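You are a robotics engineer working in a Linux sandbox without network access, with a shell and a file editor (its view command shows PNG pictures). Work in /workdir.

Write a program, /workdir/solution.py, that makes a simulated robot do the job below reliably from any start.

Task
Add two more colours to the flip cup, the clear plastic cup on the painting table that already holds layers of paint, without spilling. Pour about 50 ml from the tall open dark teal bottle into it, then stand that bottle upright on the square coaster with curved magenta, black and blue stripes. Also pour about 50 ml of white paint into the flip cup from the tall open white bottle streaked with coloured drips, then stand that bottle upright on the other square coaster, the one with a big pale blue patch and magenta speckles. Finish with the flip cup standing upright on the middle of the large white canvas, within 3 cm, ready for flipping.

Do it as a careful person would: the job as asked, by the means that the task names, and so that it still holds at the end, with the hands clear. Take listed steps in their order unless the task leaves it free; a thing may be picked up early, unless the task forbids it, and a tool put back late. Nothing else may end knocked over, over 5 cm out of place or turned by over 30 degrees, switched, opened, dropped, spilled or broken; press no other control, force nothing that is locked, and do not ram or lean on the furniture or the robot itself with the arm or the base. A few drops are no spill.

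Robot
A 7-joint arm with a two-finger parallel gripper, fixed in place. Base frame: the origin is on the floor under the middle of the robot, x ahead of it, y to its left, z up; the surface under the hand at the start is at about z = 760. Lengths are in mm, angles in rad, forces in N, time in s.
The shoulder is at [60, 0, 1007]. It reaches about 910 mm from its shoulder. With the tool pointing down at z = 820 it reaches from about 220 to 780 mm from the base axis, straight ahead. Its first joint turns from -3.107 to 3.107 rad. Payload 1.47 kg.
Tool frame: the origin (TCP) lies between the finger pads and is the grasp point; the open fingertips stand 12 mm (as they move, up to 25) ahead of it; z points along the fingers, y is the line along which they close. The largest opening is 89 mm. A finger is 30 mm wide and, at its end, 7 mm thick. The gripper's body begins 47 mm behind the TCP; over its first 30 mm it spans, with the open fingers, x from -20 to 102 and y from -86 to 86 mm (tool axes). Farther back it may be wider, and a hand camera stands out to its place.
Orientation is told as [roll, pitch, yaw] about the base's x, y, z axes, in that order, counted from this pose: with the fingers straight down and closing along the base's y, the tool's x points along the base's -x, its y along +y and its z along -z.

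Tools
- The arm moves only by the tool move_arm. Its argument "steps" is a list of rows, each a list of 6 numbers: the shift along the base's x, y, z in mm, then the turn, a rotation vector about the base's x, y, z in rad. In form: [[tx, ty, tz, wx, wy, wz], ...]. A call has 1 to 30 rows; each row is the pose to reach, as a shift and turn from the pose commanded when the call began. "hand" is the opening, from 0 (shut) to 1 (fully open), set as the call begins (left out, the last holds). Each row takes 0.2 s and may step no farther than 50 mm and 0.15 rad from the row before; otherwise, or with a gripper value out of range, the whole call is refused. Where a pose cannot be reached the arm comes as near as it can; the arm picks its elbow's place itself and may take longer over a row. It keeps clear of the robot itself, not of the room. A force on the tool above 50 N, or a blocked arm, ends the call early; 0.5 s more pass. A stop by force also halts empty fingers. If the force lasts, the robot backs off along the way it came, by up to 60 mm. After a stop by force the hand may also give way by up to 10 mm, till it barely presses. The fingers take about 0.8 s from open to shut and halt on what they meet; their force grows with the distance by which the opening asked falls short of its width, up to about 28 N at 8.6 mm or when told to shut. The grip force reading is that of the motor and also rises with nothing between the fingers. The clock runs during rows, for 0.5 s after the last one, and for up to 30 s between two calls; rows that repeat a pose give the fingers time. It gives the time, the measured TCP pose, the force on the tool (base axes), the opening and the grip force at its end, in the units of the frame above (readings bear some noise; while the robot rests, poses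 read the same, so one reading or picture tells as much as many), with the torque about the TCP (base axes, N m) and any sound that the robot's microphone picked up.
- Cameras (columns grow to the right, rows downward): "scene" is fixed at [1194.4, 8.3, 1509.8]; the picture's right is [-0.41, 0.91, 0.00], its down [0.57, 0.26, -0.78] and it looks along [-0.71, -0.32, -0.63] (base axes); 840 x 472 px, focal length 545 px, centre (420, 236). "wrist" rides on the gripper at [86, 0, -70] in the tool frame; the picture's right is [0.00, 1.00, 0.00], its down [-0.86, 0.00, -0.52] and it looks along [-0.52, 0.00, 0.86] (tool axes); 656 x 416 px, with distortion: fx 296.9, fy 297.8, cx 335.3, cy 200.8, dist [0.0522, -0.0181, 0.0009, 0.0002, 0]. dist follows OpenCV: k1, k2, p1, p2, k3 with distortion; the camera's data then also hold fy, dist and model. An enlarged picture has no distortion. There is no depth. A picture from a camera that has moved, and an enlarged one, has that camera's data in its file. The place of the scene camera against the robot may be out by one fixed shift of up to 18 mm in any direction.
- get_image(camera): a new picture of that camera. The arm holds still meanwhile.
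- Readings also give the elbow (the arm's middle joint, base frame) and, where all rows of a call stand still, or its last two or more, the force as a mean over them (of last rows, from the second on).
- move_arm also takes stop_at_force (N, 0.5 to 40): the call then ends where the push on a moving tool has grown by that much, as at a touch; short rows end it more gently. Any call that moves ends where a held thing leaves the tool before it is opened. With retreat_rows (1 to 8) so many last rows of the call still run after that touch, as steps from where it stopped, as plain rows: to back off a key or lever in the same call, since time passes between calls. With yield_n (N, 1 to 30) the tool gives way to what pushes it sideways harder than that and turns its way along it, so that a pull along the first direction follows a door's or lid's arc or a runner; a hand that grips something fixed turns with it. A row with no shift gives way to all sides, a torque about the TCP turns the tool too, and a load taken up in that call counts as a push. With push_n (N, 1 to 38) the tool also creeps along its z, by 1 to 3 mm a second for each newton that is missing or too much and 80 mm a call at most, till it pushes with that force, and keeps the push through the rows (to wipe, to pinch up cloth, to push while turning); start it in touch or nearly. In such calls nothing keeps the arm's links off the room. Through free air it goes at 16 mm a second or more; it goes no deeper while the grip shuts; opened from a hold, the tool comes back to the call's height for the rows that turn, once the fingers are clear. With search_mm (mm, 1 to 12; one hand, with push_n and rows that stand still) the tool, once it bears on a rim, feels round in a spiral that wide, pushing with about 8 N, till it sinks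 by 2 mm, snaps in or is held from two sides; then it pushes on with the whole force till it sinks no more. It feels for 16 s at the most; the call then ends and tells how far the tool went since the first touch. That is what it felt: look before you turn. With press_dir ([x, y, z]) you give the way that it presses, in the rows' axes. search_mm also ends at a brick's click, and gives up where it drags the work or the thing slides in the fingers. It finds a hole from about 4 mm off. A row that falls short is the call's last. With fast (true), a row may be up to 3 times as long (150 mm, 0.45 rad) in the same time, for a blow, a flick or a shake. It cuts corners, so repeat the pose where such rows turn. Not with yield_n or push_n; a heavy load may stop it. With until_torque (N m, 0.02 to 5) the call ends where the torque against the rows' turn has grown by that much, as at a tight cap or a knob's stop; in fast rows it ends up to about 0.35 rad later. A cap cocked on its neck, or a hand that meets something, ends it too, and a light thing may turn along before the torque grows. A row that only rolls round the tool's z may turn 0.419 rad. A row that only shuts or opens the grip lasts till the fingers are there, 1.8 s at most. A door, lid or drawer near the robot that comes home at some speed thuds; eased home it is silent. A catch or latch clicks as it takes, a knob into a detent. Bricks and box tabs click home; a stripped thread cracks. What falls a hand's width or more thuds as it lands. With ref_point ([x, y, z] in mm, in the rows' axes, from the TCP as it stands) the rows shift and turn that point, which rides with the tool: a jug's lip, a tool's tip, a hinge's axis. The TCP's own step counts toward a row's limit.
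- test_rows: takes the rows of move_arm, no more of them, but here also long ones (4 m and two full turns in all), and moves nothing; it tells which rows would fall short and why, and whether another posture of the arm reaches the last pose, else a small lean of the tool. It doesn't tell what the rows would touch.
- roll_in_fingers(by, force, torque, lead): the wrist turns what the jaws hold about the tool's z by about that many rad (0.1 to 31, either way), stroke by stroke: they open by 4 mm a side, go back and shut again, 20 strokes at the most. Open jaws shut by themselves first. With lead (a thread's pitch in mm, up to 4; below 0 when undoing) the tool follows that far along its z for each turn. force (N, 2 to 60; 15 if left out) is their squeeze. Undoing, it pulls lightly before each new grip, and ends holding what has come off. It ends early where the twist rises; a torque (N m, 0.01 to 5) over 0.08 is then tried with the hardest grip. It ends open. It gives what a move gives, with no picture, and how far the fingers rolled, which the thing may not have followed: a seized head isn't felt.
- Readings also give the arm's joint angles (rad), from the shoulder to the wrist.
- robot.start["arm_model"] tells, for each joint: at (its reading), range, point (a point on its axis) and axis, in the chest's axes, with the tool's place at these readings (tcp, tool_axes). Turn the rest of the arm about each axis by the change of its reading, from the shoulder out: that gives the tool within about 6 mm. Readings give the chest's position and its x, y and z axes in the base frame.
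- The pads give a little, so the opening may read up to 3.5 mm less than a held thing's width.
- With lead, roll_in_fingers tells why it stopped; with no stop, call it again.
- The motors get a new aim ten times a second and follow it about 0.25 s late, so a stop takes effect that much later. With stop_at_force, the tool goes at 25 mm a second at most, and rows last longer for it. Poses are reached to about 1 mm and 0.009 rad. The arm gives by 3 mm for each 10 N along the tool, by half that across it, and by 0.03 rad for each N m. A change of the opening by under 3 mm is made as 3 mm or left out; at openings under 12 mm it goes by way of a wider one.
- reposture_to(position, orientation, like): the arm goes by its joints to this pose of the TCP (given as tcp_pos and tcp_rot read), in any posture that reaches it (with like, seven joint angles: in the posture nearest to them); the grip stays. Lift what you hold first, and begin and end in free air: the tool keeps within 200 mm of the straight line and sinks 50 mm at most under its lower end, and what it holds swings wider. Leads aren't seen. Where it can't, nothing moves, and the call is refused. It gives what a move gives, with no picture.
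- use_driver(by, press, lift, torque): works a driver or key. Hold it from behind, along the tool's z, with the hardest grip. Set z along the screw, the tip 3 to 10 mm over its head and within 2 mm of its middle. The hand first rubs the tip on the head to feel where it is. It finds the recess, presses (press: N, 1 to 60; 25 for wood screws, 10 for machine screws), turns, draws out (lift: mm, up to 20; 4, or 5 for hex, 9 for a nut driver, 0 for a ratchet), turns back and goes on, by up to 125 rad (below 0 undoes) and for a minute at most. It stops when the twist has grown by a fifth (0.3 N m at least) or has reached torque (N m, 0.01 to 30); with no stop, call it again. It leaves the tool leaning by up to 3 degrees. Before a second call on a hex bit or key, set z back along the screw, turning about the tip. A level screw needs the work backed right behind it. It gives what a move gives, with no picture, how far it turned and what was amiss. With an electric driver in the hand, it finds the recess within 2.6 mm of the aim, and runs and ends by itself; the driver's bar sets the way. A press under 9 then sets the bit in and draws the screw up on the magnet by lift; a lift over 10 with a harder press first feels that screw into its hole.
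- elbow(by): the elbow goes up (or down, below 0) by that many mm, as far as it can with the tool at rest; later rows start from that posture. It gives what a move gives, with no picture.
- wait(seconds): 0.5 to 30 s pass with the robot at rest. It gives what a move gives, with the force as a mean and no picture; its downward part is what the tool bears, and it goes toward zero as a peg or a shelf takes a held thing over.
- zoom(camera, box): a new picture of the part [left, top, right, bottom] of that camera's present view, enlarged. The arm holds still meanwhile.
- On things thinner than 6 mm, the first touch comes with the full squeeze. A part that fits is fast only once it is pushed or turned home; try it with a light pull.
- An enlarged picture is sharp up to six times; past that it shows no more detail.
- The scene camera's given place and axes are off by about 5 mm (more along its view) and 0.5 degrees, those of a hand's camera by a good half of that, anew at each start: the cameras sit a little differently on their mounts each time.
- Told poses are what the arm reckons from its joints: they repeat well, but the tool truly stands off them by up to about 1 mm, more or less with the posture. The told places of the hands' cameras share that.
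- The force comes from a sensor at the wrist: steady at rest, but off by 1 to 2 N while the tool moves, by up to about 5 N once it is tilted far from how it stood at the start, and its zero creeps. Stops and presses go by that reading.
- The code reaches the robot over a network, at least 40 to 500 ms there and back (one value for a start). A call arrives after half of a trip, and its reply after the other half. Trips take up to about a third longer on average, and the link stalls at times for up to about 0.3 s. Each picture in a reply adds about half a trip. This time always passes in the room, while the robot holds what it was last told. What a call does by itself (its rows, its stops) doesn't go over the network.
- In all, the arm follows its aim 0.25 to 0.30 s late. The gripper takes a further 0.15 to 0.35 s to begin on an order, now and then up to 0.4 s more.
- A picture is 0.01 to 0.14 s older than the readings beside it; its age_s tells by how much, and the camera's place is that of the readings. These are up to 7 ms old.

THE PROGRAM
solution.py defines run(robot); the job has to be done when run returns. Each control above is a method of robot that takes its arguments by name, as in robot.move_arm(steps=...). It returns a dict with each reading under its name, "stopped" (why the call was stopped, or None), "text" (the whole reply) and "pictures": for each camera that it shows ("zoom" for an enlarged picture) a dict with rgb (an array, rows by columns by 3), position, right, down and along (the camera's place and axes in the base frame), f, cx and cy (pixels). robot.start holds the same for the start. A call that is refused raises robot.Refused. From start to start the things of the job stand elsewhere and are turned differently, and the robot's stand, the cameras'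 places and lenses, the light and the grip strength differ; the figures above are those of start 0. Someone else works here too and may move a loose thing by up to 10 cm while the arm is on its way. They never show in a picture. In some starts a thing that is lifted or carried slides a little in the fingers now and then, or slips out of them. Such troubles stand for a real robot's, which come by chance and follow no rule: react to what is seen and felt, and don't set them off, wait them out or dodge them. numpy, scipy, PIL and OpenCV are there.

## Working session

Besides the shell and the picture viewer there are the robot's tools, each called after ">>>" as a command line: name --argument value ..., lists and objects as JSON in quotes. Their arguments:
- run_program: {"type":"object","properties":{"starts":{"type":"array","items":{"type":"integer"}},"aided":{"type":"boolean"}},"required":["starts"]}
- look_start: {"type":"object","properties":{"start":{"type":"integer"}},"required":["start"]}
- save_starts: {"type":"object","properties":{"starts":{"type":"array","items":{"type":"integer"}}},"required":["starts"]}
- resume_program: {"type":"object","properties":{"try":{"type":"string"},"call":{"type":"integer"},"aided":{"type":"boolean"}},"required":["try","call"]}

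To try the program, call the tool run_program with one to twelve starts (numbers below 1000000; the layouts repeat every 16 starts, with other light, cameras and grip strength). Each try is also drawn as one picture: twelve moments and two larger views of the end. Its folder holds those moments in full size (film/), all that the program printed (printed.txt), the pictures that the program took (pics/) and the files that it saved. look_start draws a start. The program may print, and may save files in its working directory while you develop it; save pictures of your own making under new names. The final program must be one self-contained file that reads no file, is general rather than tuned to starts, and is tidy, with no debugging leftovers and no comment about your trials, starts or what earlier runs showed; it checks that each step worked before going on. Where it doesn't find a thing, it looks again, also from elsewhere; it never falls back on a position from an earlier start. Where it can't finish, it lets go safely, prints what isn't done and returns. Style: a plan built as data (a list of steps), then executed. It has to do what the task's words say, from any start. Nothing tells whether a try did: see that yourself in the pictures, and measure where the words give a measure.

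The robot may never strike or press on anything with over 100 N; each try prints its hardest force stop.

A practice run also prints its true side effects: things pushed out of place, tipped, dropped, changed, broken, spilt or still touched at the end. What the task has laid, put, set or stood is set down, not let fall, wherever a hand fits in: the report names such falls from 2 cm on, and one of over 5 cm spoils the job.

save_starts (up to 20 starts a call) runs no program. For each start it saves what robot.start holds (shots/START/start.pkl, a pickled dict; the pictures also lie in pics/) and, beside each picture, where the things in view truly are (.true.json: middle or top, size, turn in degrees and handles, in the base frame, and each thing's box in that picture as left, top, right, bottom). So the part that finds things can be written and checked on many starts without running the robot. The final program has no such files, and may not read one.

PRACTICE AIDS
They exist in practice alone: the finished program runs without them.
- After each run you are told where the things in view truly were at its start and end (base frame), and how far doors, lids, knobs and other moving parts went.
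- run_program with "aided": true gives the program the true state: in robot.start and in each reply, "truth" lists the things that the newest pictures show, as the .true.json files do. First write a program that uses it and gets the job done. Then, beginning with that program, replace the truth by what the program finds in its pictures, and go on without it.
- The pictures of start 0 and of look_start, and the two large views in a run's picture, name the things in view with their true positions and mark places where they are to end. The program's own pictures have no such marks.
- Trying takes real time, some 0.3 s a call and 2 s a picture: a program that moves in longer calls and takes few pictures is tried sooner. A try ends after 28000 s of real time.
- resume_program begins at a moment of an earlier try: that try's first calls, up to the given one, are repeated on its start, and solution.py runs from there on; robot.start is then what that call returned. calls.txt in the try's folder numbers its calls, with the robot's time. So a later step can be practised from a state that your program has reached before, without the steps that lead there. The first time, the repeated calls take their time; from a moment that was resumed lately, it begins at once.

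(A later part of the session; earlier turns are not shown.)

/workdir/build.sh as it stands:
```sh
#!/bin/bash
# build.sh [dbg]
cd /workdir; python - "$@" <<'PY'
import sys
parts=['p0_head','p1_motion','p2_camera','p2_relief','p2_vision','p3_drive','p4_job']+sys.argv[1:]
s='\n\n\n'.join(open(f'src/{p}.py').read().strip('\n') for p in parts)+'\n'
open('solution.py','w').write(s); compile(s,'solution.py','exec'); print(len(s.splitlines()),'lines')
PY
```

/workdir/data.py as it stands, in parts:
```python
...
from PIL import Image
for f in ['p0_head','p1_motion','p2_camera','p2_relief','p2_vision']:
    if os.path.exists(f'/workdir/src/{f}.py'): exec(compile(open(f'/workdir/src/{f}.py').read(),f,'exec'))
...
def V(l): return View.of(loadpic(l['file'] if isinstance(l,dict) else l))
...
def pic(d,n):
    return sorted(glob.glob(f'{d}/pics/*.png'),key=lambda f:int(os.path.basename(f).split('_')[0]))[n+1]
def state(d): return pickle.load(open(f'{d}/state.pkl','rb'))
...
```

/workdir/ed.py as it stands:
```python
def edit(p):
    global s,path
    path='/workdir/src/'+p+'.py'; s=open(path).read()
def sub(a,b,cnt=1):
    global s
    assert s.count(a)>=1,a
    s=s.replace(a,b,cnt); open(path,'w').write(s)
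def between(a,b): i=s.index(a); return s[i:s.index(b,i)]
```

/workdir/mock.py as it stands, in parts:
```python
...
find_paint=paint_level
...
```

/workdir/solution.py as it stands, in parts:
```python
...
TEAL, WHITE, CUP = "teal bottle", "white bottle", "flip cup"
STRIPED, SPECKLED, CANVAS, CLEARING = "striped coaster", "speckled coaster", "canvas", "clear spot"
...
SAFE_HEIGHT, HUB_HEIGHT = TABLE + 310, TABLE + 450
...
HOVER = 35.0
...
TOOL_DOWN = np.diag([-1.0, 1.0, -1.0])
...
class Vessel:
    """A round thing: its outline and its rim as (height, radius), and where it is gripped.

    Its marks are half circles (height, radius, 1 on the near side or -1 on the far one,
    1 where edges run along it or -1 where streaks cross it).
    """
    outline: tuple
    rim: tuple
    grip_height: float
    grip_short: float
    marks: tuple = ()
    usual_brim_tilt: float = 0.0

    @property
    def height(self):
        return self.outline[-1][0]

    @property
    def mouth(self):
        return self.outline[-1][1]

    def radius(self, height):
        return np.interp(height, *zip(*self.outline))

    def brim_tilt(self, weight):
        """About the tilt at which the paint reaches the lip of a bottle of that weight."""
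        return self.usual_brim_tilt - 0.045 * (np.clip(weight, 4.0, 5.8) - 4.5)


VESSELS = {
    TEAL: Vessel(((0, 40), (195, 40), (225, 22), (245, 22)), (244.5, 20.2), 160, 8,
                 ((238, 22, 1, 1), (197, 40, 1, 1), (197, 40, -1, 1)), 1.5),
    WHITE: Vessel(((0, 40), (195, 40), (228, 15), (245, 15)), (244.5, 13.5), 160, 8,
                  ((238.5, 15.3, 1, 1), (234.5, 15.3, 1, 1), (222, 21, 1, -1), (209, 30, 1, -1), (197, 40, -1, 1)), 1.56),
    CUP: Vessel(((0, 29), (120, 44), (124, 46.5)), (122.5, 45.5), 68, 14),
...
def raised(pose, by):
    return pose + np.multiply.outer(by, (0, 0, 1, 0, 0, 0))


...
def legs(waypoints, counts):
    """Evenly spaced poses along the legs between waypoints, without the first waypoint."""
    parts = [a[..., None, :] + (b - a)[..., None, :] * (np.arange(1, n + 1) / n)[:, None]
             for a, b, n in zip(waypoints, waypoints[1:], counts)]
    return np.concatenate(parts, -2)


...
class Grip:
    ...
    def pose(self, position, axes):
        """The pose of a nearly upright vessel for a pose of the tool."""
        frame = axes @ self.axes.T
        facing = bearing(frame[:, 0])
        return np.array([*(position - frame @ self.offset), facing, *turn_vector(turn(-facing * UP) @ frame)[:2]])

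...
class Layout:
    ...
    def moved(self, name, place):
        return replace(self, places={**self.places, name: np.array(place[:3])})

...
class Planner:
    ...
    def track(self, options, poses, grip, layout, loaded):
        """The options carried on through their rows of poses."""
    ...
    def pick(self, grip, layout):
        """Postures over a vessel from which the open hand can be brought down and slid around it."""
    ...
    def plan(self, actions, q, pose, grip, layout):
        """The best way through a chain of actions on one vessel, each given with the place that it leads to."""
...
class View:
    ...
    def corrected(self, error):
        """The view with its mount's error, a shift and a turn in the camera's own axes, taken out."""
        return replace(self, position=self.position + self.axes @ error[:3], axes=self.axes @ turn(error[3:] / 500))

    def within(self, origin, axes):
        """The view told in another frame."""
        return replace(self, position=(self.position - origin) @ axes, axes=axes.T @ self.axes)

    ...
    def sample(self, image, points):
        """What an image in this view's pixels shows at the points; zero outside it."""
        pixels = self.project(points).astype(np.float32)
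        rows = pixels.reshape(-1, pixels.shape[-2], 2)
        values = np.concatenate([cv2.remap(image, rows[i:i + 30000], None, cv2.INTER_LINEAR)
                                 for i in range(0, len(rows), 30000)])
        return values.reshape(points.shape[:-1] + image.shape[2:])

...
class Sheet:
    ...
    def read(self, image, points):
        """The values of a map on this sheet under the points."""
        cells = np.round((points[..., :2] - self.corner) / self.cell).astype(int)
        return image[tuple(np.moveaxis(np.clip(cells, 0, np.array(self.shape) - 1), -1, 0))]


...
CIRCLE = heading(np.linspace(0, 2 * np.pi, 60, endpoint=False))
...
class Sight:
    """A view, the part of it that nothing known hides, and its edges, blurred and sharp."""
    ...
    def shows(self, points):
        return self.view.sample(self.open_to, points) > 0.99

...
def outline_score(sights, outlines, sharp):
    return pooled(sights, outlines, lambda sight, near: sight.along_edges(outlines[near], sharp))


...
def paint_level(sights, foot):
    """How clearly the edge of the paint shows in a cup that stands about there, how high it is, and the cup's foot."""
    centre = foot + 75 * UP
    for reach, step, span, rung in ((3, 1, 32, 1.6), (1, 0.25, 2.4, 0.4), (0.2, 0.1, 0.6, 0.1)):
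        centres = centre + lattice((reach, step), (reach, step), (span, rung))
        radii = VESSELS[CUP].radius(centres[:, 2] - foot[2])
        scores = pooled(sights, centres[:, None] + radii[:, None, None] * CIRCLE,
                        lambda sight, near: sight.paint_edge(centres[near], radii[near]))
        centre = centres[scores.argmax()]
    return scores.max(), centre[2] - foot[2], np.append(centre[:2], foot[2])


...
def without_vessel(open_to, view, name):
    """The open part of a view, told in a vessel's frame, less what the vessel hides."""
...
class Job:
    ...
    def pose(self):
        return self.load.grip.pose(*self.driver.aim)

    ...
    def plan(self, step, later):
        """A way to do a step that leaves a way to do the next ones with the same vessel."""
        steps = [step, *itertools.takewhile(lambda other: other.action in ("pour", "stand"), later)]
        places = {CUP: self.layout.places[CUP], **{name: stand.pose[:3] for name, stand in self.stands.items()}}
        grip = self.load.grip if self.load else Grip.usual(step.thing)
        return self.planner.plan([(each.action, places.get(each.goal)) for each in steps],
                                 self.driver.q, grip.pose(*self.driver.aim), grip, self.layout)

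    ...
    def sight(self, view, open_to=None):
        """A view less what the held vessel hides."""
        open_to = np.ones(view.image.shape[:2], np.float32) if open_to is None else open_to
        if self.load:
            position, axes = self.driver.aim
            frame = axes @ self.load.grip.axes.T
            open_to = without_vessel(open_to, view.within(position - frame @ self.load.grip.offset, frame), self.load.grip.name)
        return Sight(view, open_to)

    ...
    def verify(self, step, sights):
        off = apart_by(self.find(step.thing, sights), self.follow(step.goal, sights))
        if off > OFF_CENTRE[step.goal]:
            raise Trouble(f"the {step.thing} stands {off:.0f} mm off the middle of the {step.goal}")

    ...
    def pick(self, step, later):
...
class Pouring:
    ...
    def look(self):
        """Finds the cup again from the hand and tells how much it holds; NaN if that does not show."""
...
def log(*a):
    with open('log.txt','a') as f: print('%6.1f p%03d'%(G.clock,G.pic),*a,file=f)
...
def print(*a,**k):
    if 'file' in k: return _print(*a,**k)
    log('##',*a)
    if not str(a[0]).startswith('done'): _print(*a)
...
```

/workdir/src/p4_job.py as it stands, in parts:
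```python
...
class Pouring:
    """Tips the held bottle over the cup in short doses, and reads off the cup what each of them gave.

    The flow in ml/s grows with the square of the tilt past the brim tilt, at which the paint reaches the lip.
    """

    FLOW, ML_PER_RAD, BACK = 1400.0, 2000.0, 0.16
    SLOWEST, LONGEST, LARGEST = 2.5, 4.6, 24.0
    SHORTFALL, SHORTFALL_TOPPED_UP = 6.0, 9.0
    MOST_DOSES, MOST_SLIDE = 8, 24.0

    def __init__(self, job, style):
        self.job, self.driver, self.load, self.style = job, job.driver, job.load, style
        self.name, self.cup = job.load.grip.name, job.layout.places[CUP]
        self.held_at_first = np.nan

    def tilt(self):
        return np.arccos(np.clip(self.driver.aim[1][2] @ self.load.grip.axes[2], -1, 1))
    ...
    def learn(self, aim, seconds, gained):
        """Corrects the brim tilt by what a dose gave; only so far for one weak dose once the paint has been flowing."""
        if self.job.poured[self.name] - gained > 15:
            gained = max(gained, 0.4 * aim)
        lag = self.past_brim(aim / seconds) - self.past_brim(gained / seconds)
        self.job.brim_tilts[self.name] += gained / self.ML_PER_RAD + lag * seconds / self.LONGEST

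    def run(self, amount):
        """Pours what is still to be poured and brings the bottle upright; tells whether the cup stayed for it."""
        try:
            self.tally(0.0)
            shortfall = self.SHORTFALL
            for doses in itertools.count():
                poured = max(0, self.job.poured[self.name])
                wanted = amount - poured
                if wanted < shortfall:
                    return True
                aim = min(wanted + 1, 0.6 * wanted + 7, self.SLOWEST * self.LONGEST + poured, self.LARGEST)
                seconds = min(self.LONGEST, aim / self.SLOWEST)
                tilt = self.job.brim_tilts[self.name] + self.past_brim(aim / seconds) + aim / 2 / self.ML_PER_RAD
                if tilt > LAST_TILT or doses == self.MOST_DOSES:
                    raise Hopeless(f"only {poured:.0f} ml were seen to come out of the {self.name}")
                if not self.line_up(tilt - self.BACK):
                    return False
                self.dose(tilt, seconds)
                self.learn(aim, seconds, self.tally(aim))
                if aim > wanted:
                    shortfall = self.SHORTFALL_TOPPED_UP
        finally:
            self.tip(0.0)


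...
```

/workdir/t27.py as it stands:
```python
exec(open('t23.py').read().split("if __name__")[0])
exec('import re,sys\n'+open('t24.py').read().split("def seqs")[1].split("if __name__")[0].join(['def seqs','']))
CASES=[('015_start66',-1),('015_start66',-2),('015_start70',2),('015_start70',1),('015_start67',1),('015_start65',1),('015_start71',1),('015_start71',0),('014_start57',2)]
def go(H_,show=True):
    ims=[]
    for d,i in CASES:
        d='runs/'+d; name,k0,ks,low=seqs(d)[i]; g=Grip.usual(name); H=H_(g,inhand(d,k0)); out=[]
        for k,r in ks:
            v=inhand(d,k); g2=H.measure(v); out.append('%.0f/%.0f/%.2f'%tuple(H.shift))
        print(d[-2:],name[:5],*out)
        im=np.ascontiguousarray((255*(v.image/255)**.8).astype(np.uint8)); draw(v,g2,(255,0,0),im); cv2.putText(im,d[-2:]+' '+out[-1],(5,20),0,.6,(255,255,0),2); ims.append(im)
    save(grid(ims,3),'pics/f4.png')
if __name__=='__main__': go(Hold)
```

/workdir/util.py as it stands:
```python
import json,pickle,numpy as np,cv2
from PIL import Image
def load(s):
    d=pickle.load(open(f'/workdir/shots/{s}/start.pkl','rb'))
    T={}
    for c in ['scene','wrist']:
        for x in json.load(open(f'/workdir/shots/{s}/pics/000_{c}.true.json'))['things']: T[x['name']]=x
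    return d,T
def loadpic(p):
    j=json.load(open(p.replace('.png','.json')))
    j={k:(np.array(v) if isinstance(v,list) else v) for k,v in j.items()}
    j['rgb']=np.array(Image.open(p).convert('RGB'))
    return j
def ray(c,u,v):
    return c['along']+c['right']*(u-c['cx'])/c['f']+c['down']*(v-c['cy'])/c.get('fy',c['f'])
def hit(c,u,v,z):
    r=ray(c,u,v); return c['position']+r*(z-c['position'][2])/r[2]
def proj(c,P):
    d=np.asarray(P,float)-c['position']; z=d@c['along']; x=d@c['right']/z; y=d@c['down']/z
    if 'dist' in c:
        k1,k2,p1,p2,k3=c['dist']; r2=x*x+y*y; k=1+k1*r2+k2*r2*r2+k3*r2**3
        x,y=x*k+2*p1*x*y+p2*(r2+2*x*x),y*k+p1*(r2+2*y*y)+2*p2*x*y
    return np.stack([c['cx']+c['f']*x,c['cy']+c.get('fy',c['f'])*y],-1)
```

```bash
cd /workdir; cat > e3.py <<'E'
exec(open('ed.py').read())
edit('p4_job')
sub('min(wanted + 1, 0.6 * wanted + 7,','min(wanted, 0.6 * wanted + 4,')
sub('if aim > wanted:','if aim == wanted:')
sub('max(gained, 0.4 * aim)','max(gained, aim / 2)')
sub('MOST_DOSES, MOST_SLIDE = 8, 24.0','MOST_DOSES, MOST_SLIDE = 9, 24.0')
E
python e3.py; ./build.sh dbg; (time python mock.py runs/013_start50 "Coaster.follow=lambda s,x:None;Canvas.follow=lambda s,x:None;Hold.measure=lambda s,v:s.grip") 2>&1 | tail -12; grep -E "##|DOSE|GAIN" /tmp/mock/log.txt | cut -c1-120; ./build.sh; awk 'length>125 {print FNR": "length}' solution.py; python -m pyflakes solution.py 2>&1 | head; grep -n "open(\|#" solution.py
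```

```text
1861 lines
/workdir/mock.py:15: RuntimeWarning: invalid value encountered in arccos
  t=np.arccos((s.a@Grip.usual(s.held).axes.T)[2,2])
the flip cup has gained 50 ml from the teal bottle
the flip cup has gained 50 ml from the white bottle
poured {'teal ': 50, 'white': 50} clock 433.9999999999933
{'teal bottle': np.float64(50.099870423825344), 'white bottle': np.float64(50.21535241884403), 'flip cup': 0} {'teal bottle': array([ 83.62, 529.26, 767.  ]), 'white bottle': array([151.87, 828.01, 767.  ]), 'flip cup': array([595.24, 498.97, 837.6 ])} 433.9999999999933

real	1m28.765s
user	1m27.468s
sys	0m1.464s
  87.7 p024 ## done: survey
  87.7 p024 ## done: make room
 117.4 p033 ## done: pick teal bottle
 142.2 p040 DOSE teal  tilt 1.545 for 4.6 brim 1.500
 149.5 p042 GAIN 3.8 expected 11.5 total 3.8
 162.7 p044 DOSE teal  tilt 1.572 for 4.6 brim 1.520
 170.2 p046 GAIN 14.3 expected 15.3 total 18.1
 183.4 p048 DOSE teal  tilt 1.594 for 4.6 brim 1.529
 190.9 p050 GAIN 23.1 expected 23.1 total 41.1
 203.1 p052 DOSE teal  tilt 1.585 for 3.5 brim 1.540
 210.6 p054 GAIN 9.0 expected 8.9 total 50.1
 213.9 p054 ## the flip cup has gained 50 ml from the teal bottle
 213.9 p054 ## done: pour 50 ml from teal bottle -> flip cup
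 233.1 p065 ## done: stand teal bottle -> striped coaster
 268.7 p074 ## done: pick white bottle
 293.3 p081 DOSE white tilt 1.605 for 4.6 brim 1.560
 300.8 p083 GAIN 16.8 expected 11.5 total 16.8
 314.0 p085 DOSE white tilt 1.626 for 4.6 brim 1.560
 321.5 p087 GAIN 24.8 expected 23.9 total 41.7
 333.5 p089 DOSE white tilt 1.615 for 3.3 brim 1.571
 341.0 p091 GAIN 8.5 expected 8.3 total 50.2
 344.3 p091 ## the flip cup has gained 50 ml from the white bottle
 344.3 p091 ## done: pour 50 ml from white bottle -> flip cup
 363.7 p102 ## done: stand white bottle -> speckled coaster
 396.2 p112 ## done: pick flip cup
 415.8 p123 ## done: stand flip cup -> canvas
 423.8 p126 ## done: inspect teal bottle -> striped coaster
 428.9 p129 ## done: inspect white bottle -> speckled coaster
 434.0 p132 ## done: inspect flip cup -> canvas
 434.0 p132 ## {'teal bottle': np.float64(50.099870423825344), 'white bottle': np.float64(50.21535241884403), 'flip cup'
1789 lines
555: 130
885: 128
1417: 128
1557: 128
1587: 130
python3.13: No module named pyflakes
114:# ---------------------------------------------------------------- geometry
266:# ---------------------------------------------------------------- what is in the way
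327:# ---------------------------------------------------------------- planning
588:# ---------------------------------------------------------------- cameras
727:# ---------------------------------------------------------------- heights from pairs of pictures
783:# ---------------------------------------------------------------- outlines in pictures
863:# ---------------------------------------------------------------- the vessels
1010:# ---------------------------------------------------------------- the coasters and the canvas
1212:# ---------------------------------------------------------------- moving the robot
1335:# ---------------------------------------------------------------- the job
1363:    # moving
1397:    # looking
1485:    # gripping
1569:    # the actions
```

```bash
cd /workdir; cat src/p2_relief.py; sed -n '/^class Sheet/,$p' src/p2_camera.py; cat > t36.py <<'E'
exec(open('t27.py').read().split("if __name__=='__main__': go")[0])
CASES=[('014_start59',-1),('015_start64',-1),('015_start65',0)]
save=lambda im,f,_s=save: _s(cv2.resize(im,None,fx=.7,fy=.7,interpolation=cv2.INTER_AREA),f); go(Hold)
E
python t36.py
```

```text
# ---------------------------------------------------------------- heights from pairs of pictures

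def stereo(a, b, open_to):
    """The points that two views side by side both show, as the pixels of a view straight down; NaN where unsure."""
    focal, shape = 280.0, (470, 740)
    base = np.linalg.norm(b.position - a.position)
    across = (b.position - a.position) / base
    down = np.cross(across, UP) / np.linalg.norm(across[:2])
    axes = np.column_stack([across, down, np.cross(across, down)])
    along = a.axes[:, 2] @ axes
    centre = np.array(shape[::-1]) / 2 - 1.3 * focal * along[:2] / along[2]
    rows, columns = np.indices(shape)
    rays = np.dstack([(columns - centre[0]) / focal, (rows - centre[1]) / focal, np.ones(shape)]) @ axes.T
    images = [np.clip(70 * np.log(view.sample(view.image, view.position + rays) + 10) - 160, 0, 255).astype(np.uint8)
              for view in (a, b)]
    seen = [view.sample(open_to, view.position + rays) > 0.99 for view in (a, b)]
    matcher = cv2.StereoSGBM_create(4, 64, 5, P1=600, P2=3000, disp12MaxDiff=1, uniquenessRatio=10,
                                    speckleWindowSize=60, speckleRange=1, mode=cv2.STEREO_SGBM_MODE_HH4)
    shift = matcher.compute(*images) / 16
    sound = (shift >= 4) & seen[0] & seen[1][rows, np.maximum(columns - shift.round().astype(int), 0)]
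    points = a.position + rays * np.where(sound, focal * base / np.maximum(shift, 1), np.nan)[..., None]
    return View(points.astype(np.float32), a.position, axes, np.full(2, focal), centre, np.zeros(5))


def relief(clouds, sheet):
    """Two maps of heights: of the surfaces that the views agree on (below zero where there is none),
    and of the space that none of them shows to be free."""
    levels = np.arange(0, SAFE_HEIGHT - TABLE, sheet.cell)
    voxels = (sheet.points(TABLE)[:, :, None] + levels[:, None] * UP).astype(np.float32)
    free, taken = np.zeros((2,) + voxels.shape[:3], np.int16)
    for cloud in clouds:
        heights = cloud.image[..., 2] - TABLE
        room = 1000 - ndimage.maximum_filter(np.nan_to_num(heights, nan=1000), 3)
        free += 1000 - cloud.sample(room, voxels.reshape(len(voxels), -1, 3)).reshape(free.shape) < levels - 8
        cells = np.round((cloud.image[heights > -15] - np.append(sheet.corner, TABLE)) / sheet.cell).astype(int)
        cells[:, 2] = np.maximum(cells[:, 2], 0)
        cells = cells[((cells >= 0) & (cells < free.shape)).all(1)]
        taken += np.bincount(np.ravel_multi_index(cells.T, free.shape), minlength=free.size).reshape(free.shape) >= 5
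    solid = (taken >= np.where(levels > sheet.cell, 2, 1)) & (taken > free)
    clear = (free > 0) & (free >= taken)
    return np.where(solid, levels, -1).max(2), np.where(clear.any(2), levels[clear.argmax(2)] - 15, levels[-1])


def mosaic(sights, clouds, sheet, height):
    """A plane seen from above, put together from the views that show it unhidden, with little of their glare."""
    points = sheet.points(height)
    layers = []
    for sight, cloud in zip(sights, clouds):
        hiding = grow(cloud.image[..., 2] > height + 30, 3).astype(np.float32)
        shown = sight.shows(points) & (cloud.sample(hiding, points) == 0)
        layers.append(np.where(shown[..., None], sight.view.sample(sight.view.image, points), 999).astype(np.int16))
    layers = np.sort(layers, 0)
    rank = np.maximum(0, ((layers < 999).sum(0) - 1) // 3)
    return (np.take_along_axis(layers, rank[None], 0)[0] % 999).astype(np.float32)
class Sheet:
    """A level grid of points, on which pictures are laid out as if seen from straight above."""
    corner: np.ndarray
    shape: tuple
    cell: float

    @classmethod
    def around(cls, middle, half, cell):
        count = 2 * int(half / cell) + 1
        return cls(np.array(middle[:2]) - cell * (count // 2), (count, count), cell)

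    def at(self, cells, height):
        xy = self.corner + self.cell * np.asarray(cells)
        return np.concatenate([xy, np.full(xy.shape[:-1] + (1,), height)], -1)

    def points(self, height):
        return self.at(np.moveaxis(np.indices(self.shape), 0, -1), height)

    def read(self, image, points):
        """The values of a map on this sheet under the points."""
        cells = np.round((points[..., :2] - self.corner) / self.cell).astype(int)
        return image[tuple(np.moveaxis(np.clip(cells, 0, np.array(self.shape) - 1), -1, 0))]


def blur(image, sigma):
    return cv2.GaussianBlur(image, (0, 0), sigma)


def grow(mask, cells):
    """The mask widened by so many cells, or narrowed if they are negative."""
    disc = cv2.getStructuringElement(cv2.MORPH_ELLIPSE, (2 * abs(cells) + 1,) * 2)
    return (cv2.dilate if cells > 0 else cv2.erode)(mask.astype(np.uint8), disc) > 0


def texture(view, open_to, sheet, height):
    """The fine pattern that a view shows on a plane, free of its lighting, and where it shows it."""
    points = sheet.points(height)
    seen = view.sample(open_to, points) > 0.99
    grey = view.sample(np.log(blur(view.image.mean(2), 0.7) + 12), points) * seen
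    weight = seen.astype(np.float32)
    fine, coarse = (blur(grey, mm / sheet.cell) / (blur(weight, mm / sheet.cell) + 1e-4) for mm in (2.0, 8.0))
    return (fine - coarse) * seen, seen


def table_matches(views, masks, sheet):
    """Spots on the table that two views both show, as a ray in each of the two cameras."""
    layers = [texture(view, mask, sheet, TABLE) for view, mask in zip(views, masks)]
    images = [np.clip(128 + 500 * pattern, 0, 255).astype(np.uint8) for pattern, _ in layers]
    inner = [grow(seen, -7) for _, seen in layers]
    matches = []
    for a, b in itertools.combinations(range(len(views)), 2):
        shared = inner[a] & inner[b]
        if shared.sum() * sheet.cell ** 2 < 200 ** 2:
            continue
        first = cv2.goodFeaturesToTrack(images[a], 150, 0.02, 9, mask=shared.astype(np.uint8))
        if first is None:
            continue
        second = cv2.calcOpticalFlowPyrLK(images[a], images[b], first, None, winSize=(15, 15), maxLevel=2)[0]
        patches = [np.array([cv2.getRectSubPix(images[k], (13, 13), p[0].tolist()).ravel() for p in spots], float)
                   for k, spots in ((a, first), (b, np.clip(second, 0, min(sheet.shape) - 1)))]
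        x, y = (p - p.mean(1, keepdims=True) for p in patches)
        alike = (x * y).sum(1) > 0.88 * np.sqrt((x * x).sum(1) * (y * y).sum(1)) + 300
        rays = [(sheet.at(spots[alike, 0, ::-1], TABLE) - views[k].position) @ views[k].axes
                for k, spots in ((a, first), (b, second))]
        if alike.sum() >= 8:
            matches.append((a, b, *rays))
    return matches


def mount_errors(views, masks, sheet):
    """The errors of the two cameras' mounts that make all views agree on the table; the scene view is the last."""
    matches = table_matches(views, masks, sheet)

    def misfit(errors):
        fixed = [view.corrected(errors[:6]) for view in views[:-1]] + [views[-1].corrected(errors[6:])]
        gaps = [(fixed[a].hit(one, TABLE) - fixed[b].hit(other, TABLE))[:, :2].ravel() for a, b, one, other in matches]
        return np.concatenate(gaps + [errors * np.repeat((0.5, 0.05), 6)])

    errors = np.zeros(12)
    for scale in (4.0, 1.0, 0.4):
        errors = optimize.least_squares(misfit, errors, loss="cauchy", f_scale=scale, max_nfev=15).x
    return errors[:6], errors[6:]
59 flip  -1/1/0.01 -1/1/0.01 -8/5/-0.23 -7/5/-0.23
64 flip  -0/-0/0.00 -0/-0/0.00 -1/-0/-0.06 -0/-0/-0.07
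65 flip  -0/2/0.04 -0/2/0.04 -0/3/0.05 0/3/0.05
```

View /workdir/pics/f4.png

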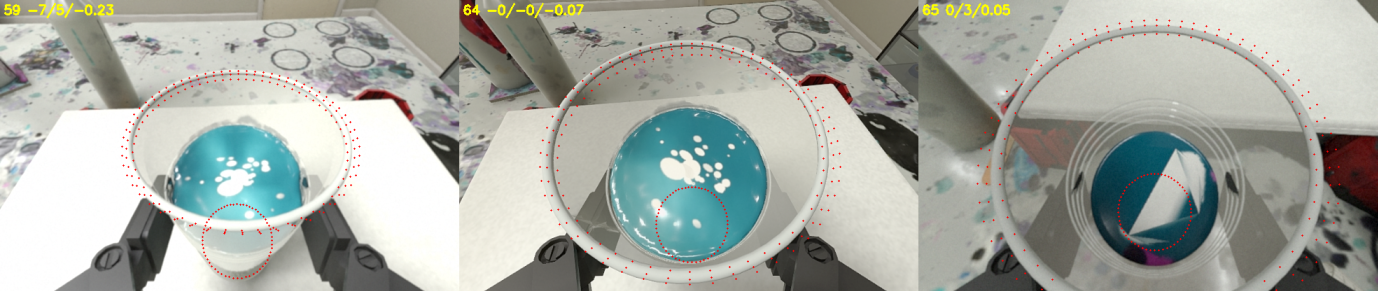

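```bash
cd /workdir; awk 'length>122 {print FNR": "$0}' solution.py; python - <<'E'
import ast,re,collections
s=open('/workdir/solution.py').read(); t=ast.parse(s)
words=collections.Counter(re.findall(r'[A-Za-z_]\w*',s))
names=set()
for n in ast.walk(t):
    if isinstance(n,(ast.FunctionDef,ast.ClassDef)): names.add(n.name)
    if isinstance(n,ast.Name) and isinstance(n.ctx,ast.Store): names.add(n.id)
    if isinstance(n,ast.Attribute) and isinstance(n.ctx,ast.Store): names.add(n.attr)
print([n for n in names if words[n]<2]); print(words['clock'],s.count('.clock'))
E
```

```text
546:         return self.track(options, legs([goal, down, after, above], (1, 3, 5)), grip, layout.moved(grip.name, spot), False)
555:                     options = self.pick(grip, layout) if action == "pick" else getattr(self, action)(options, place, grip, layout)
885:     scores = outline_score([sight], centres[:, None] + VESSELS[CUP].radius(centres[:, 2, None, None] - foot[2]) * CIRCLE, False)
893:     light = [sight.view.sample(sight.view.image, wall)[sight.shows(wall), 1] / np.percentile(sight.view.image[::8, ::8], 80)
1224:         return np.array(self.reading["tcp_pos"]), Rotation.from_euler("xyz", self.reading["tcp_rot"]).as_matrix() @ TOOL_DOWN
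1417:             open_to = without_vessel(open_to, view.within(position - frame @ self.load.grip.offset, frame), self.load.grip.name)
1557:                 route = self.planner.plan([("stand", origin[:3])], self.driver.q, pose, self.load.grip, self.layout)["to stand"]
1560:                 route = [pose, raised(pose, max(0, SAFE_HEIGHT - 35 - pose[2])), raised(origin, 275), raised(origin, HOVER)]
1587:         bottles = {pour.thing: self.stands[stand.goal].pose[:3] for pour, stand in zip(later, later[1:]) if pour.action == "pour"}
1592:         taken = [self.layout.places[TEAL], self.layout.places[WHITE], self.stands[STRIPED].pose, self.stands[SPECKLED].pose]
1650:         self.verify(step, [self.sight(view.corrected(self.eyes.errors["wrist"]), self.eyes.past_fingers) for view in views])
1730:         """Swings the bottle on to a tilt for so long and back; a wide swing, since thick paint clings till it is stirred."""
['__str__', '__getitem__', 'make_room', '__len__']
2 0
```

```bash
cd /workdir; cat > e4.py <<'E'
exec(open('ed.py').read())
edit('p1_motion')
sub('''        return self.track(options, legs([goal, down, after, above], (1, 3, 5)), grip, layout.moved(grip.name, spot), False)''',
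'''        leaving = legs([goal, down, after, above], (1, 3, 5))
        return self.track(options, leaving, grip, layout.moved(grip.name, spot), False)''')
sub('''                    options = self.pick(grip, layout) if action == "pick" else getattr(self, action)(options, place, grip, layout)''',
'''                    options = (self.pick(grip, layout) if action == "pick"
                               else getattr(self, action)(options, place, grip, layout))''')
edit('p2_vision')
sub('''    scores = outline_score([sight], centres[:, None] + VESSELS[CUP].radius(centres[:, 2, None, None] - foot[2]) * CIRCLE, False)''',
'''    radii = VESSELS[CUP].radius(centres[:, 2] - foot[2])
    scores = outline_score([sight], centres[:, None] + radii[:, None, None] * CIRCLE, False)''')
sub('''    light = [sight.view.sample(sight.view.image, wall)[sight.shows(wall), 1] / np.percentile(sight.view.image[::8, ::8], 80)
             for sight in sights]''','''    light = [sight.view.sample(sight.view.image, wall)[sight.shows(wall), 1]
             / np.percentile(sight.view.image[::8, ::8], 80) for sight in sights]''')
edit('p3_drive')
sub('''        return np.array(self.reading["tcp_pos"]), Rotation.from_euler("xyz", self.reading["tcp_rot"]).as_matrix() @ TOOL_DOWN''',
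'''        turned = Rotation.from_euler("xyz", self.reading["tcp_rot"]).as_matrix()
        return np.array(self.reading["tcp_pos"]), turned @ TOOL_DOWN''')
sub('''    @property
    def clock(self):
        return self.reading["clock"]

''','')
edit('p4_job')
sub('''            position, axes = self.driver.aim
            frame = axes @ self.load.grip.axes.T
            open_to = without_vessel(open_to, view.within(position - frame @ self.load.grip.offset, frame), self.load.grip.name)''',
'''            (position, axes), grip = self.driver.aim, self.load.grip
            frame = axes @ grip.axes.T
            open_to = without_vessel(open_to, view.within(position - frame @ grip.offset, frame), grip.name)''')
sub('''                route = self.planner.plan([("stand", origin[:3])], self.driver.q, pose, self.load.grip, self.layout)["to stand"]''',
'''                way = self.planner.plan([("stand", origin[:3])], self.driver.q, pose, self.load.grip, self.layout)
                route = way["to stand"]''')
sub('''                route = [pose, raised(pose, max(0, SAFE_HEIGHT - 35 - pose[2])), raised(origin, 275), raised(origin, HOVER)]''',
'''                aloft = raised(pose, max(0, SAFE_HEIGHT - 35 - pose[2]))
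                route = [pose, aloft, raised(origin, 275), raised(origin, HOVER)]''')
sub('''        bottles = {pour.thing: self.stands[stand.goal].pose[:3] for pour, stand in zip(later, later[1:]) if pour.action == "pour"}''',
'''        bottles = {pour.thing: self.stands[stand.goal].pose[:3]
                   for pour, stand in zip(later, later[1:]) if pour.action == "pour"}''')
sub('''        taken = [self.layout.places[TEAL], self.layout.places[WHITE], self.stands[STRIPED].pose, self.stands[SPECKLED].pose]''',
'''        taken = [self.layout.places[TEAL], self.layout.places[WHITE],
                 self.stands[STRIPED].pose, self.stands[SPECKLED].pose]''')
sub('''        self.verify(step, [self.sight(view.corrected(self.eyes.errors["wrist"]), self.eyes.past_fingers) for view in views])''',
'''        views = [view.corrected(self.eyes.errors["wrist"]) for view in views]
        self.verify(step, [self.sight(view, self.eyes.past_fingers) for view in views])''')
sub('''"""Swings the bottle on to a tilt for so long and back; a wide swing, since thick paint clings till it is stirred."""''',
'''"""Swings the bottle on to a tilt for so long and back; widely, since thick paint clings till it is stirred."""''')
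E
python e4.py; ./build.sh dbg; (time python mock.py runs/013_start50 "Coaster.follow=lambda s,x:None;Canvas.follow=lambda s,x:None;Hold.measure=lambda s,v:s.grip") 2>&1 | tail -8; python - <<'E'
exec(open('/workdir/data.py').read())
d='runs/015_start66'; e,op=state(d)[:2]; v=V(pic(d,103)).corrected(e['wrist']); print(find_paint(Sight(v,op),np.array([300,520,760.])))
E
./build.sh; tail -125 solution.py
```

```text
1866 lines
the flip cup has gained 50 ml from the teal bottle
the flip cup has gained 50 ml from the white bottle
poured {'teal ': 50, 'white': 50} clock 433.9999999999933
{'teal bottle': np.float64(50.099870423825344), 'white bottle': np.float64(50.21535241884403), 'flip cup': 0} {'teal bottle': array([ 83.62, 529.26, 767.  ]), 'white bottle': array([151.87, 828.01, 767.  ]), 'flip cup': array([595.24, 498.97, 837.6 ])} 433.9999999999933

real	1m32.303s
user	1m30.662s
sys	0m1.804s
(np.float64(0.6028881461121315), np.float64(86.10000000000002), array([262.5 , 554.65, 760.  ]))
1794 lines
        self.job, self.driver, self.load, self.style = job, job.driver, job.load, style
        self.name, self.cup = job.load.grip.name, job.layout.places[CUP]
        self.held_at_first = np.nan

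    def tilt(self):
        return np.arccos(np.clip(self.driver.aim[1][2] @ self.load.grip.axes[2], -1, 1))

    def tools(self, tilts):
        return self.load.grip.tool(pouring_poses(VESSELS[self.name], self.cup, self.style, np.asarray(tilts)))

    def tip(self, tilt):
        self.driver.go(*self.tools(np.linspace(self.tilt(), tilt, 20)))

    def past_brim(self, rate):
        return np.sqrt(max(0, rate) / self.FLOW)

    def cup_moved(self):
        return apart_by(self.job.layout.places[CUP], self.cup) > MOVED

    def level_at(self, view, foot):
        return paint_level([self.job.sight(self.job.eyes.close_up("wrist", view, foot + 85 * UP))], foot)

    def look(self):
        """Finds the cup again from the hand and tells how much it holds; NaN if that does not show."""
        job, last, found = self.job, self.job.layout.places[CUP], []
        for tilt in (LOOK_TILT, LOOK_TILT + 0.15, LOOK_TILT - 0.15):
            self.tip(tilt)
            self.driver.weigh(3)
            sight = job.wrist_sight()
            found.append(self.level_at(sight.view, last))
            if found[-1][0] < PAINT_SEEN:
                elsewhere = self.level_at(sight.view, find_paint(sight, last)[2])
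                found += [elsewhere] if elsewhere[0] >= PAINT_SEEN else []
            if found[-1][0] >= PAINT_SEEN:
                break
        score, level, foot = max(found, key=lambda each: each[0])
        if score < PAINT_SEEN / 2:
            job.find(CUP, [sight, job.sight(job.eyes.scene(last + 100 * UP))])
            return np.nan
        job.layout.places[CUP] = foot
        return cup_volume(level)

    def tally(self, expected):
        """Counts what the cup has gained, or what it should have if its level does not show; tells how much that is."""
        held, before = self.look(), self.job.poured[self.name]
        if np.isnan(self.held_at_first):
            self.held_at_first = held - before - expected
        if held < self.held_at_first:
            self.held_at_first = (self.held_at_first + held) / 2
        gained = expected if np.isnan(held) else held - self.held_at_first - before
        self.job.poured[self.name] += gained
        return gained

    def line_up(self, tilt):
        """Tips the bottle over the cup; tells whether the cup is still there."""
        if self.load.hold.slide > self.MOST_SLIDE:
            raise Trouble(f"the {self.name} has slid far in the fingers")
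        if not self.cup_moved():
            self.cup = self.job.layout.places[CUP]
            self.tip(tilt)
            self.job.wrist_sight()
            self.job.glance([CUP])
        return not self.cup_moved()

    def dose(self, tilt, seconds):
        """Swings the bottle on to a tilt for so long and back; widely, since thick paint clings till it is stirred."""
        shares = [0.7, 0.4, 0.15] + [0] * round(seconds / 0.2) + [0.7, 1]
        stopped = self.driver.send(*self.tools(tilt - self.BACK * np.array(shares)))
        if stopped:
            raise Trouble(f"the {self.name} was held up while pouring: {stopped}")
        self.driver.weigh(2)

    def learn(self, aim, seconds, gained):
        """Corrects the brim tilt by what a dose gave; only so far for one weak dose once the paint has been flowing."""
        if self.job.poured[self.name] - gained > 15:
            gained = max(gained, aim / 2)
        lag = self.past_brim(aim / seconds) - self.past_brim(gained / seconds)
        self.job.brim_tilts[self.name] += gained / self.ML_PER_RAD + lag * seconds / self.LONGEST

    def run(self, amount):
        """Pours what is still to be poured and brings the bottle upright; tells whether the cup stayed for it."""
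        try:
            self.tally(0.0)
            shortfall = self.SHORTFALL
            for doses in itertools.count():
                poured = max(0, self.job.poured[self.name])
                wanted = amount - poured
                if wanted < shortfall:
                    return True
                aim = min(wanted, 0.6 * wanted + 4, self.SLOWEST * self.LONGEST + poured, self.LARGEST)
                seconds = min(self.LONGEST, aim / self.SLOWEST)
                tilt = self.job.brim_tilts[self.name] + self.past_brim(aim / seconds) + aim / 2 / self.ML_PER_RAD
                if tilt > LAST_TILT or doses == self.MOST_DOSES:
                    raise Hopeless(f"only {poured:.0f} ml were seen to come out of the {self.name}")
                if not self.line_up(tilt - self.BACK):
                    return False
                self.dose(tilt, seconds)
                self.learn(aim, seconds, self.tally(aim))
                if aim == wanted:
                    shortfall = self.SHORTFALL_TOPPED_UP
        finally:
            self.tip(0.0)


def run(robot):
    job, todo, given_up, setbacks = Job(robot), list(PLAN), [], 0
    while todo and setbacks < MOST_SETBACKS:
        step = todo[0]
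        try:
            todo[:1] = getattr(job, step.action.replace(" ", "_"))(step, todo[1:]) or []
            print(f"done: {step}")
        except Hopeless as trouble:
            print(f"given up: {step}: {trouble}")
            given_up.append(todo.pop(0))
        except (Trouble, robot.Refused) as trouble:
            print(f"failed: {step}: {trouble}")
            setbacks += 1
            todo[:0] = step.remedy()
            try:
                job.let_go()
            except (Trouble, robot.Refused) as more_trouble:
                print(f"could not let go and get clear: {more_trouble}")
                break
    if given_up or todo:
        print("not done:", "; ".join(str(step) for step in given_up + todo))
```

```bash
cd /workdir; cat > e5.py <<'E'
exec(open('ed.py').read())
edit('p4_job')
sub(between('        held, before = self.look()','    def line_up'),'''        poured, before = self.job.poured, self.job.poured[self.name]
        poured[self.name] += expected
        held = self.look()
        if np.isnan(self.held_at_first):
            self.held_at_first = held - poured[self.name]
        if held < self.held_at_first:
            self.held_at_first = (self.held_at_first + held) / 2
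        if not np.isnan(held):
            poured[self.name] = held - self.held_at_first
        return poured[self.name] - before

''')
E
python e5.py; ./build.sh dbg; python mock.py runs/013_start50 "Coaster.follow=lambda s,x:None;Canvas.follow=lambda s,x:None;Hold.measure=lambda s,v:s.grip" 2>&1 | tail -4 | cut -c1-150; grep -c "## done" /tmp/mock/log.txt; ./build.sh; cp -r src src_016; grep -c "log(" solution.py
```

```text
1868 lines
the flip cup has gained 50 ml from the teal bottle
the flip cup has gained 50 ml from the white bottle
poured {'teal ': 50, 'white': 50} clock 433.9999999999933
{'teal bottle': np.float64(50.099870423825344), 'white bottle': np.float64(50.21535241884403), 'flip cup': 0} {'teal bottle': array([ 83.62, 529.26, 7
13
1796 lines
6
```

```bash
cd /workdir; grep -n "log(" solution.py | cut -c1-110; grep -n "NAMES\|Spy\|truth" solution.py | head -3
```

```text
683:    grey = view.sample(np.log(blur(view.image.mean(2), 0.7) + 12), points) * seen
742:    images = [np.clip(70 * np.log(view.sample(view.image, view.position + rays) + 10) - 160, 0, 255).astyp
803:        image = blur(np.log(self.view.image + 20), sigma)
824:        red = np.log(self.view.image[..., 0] + 15)
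988:        brightness = blur(np.log(small.image.mean(2) + 20), 1.0)
1022:    red, green, blue = np.moveaxis(np.log(image + 15), -1, 0)
```

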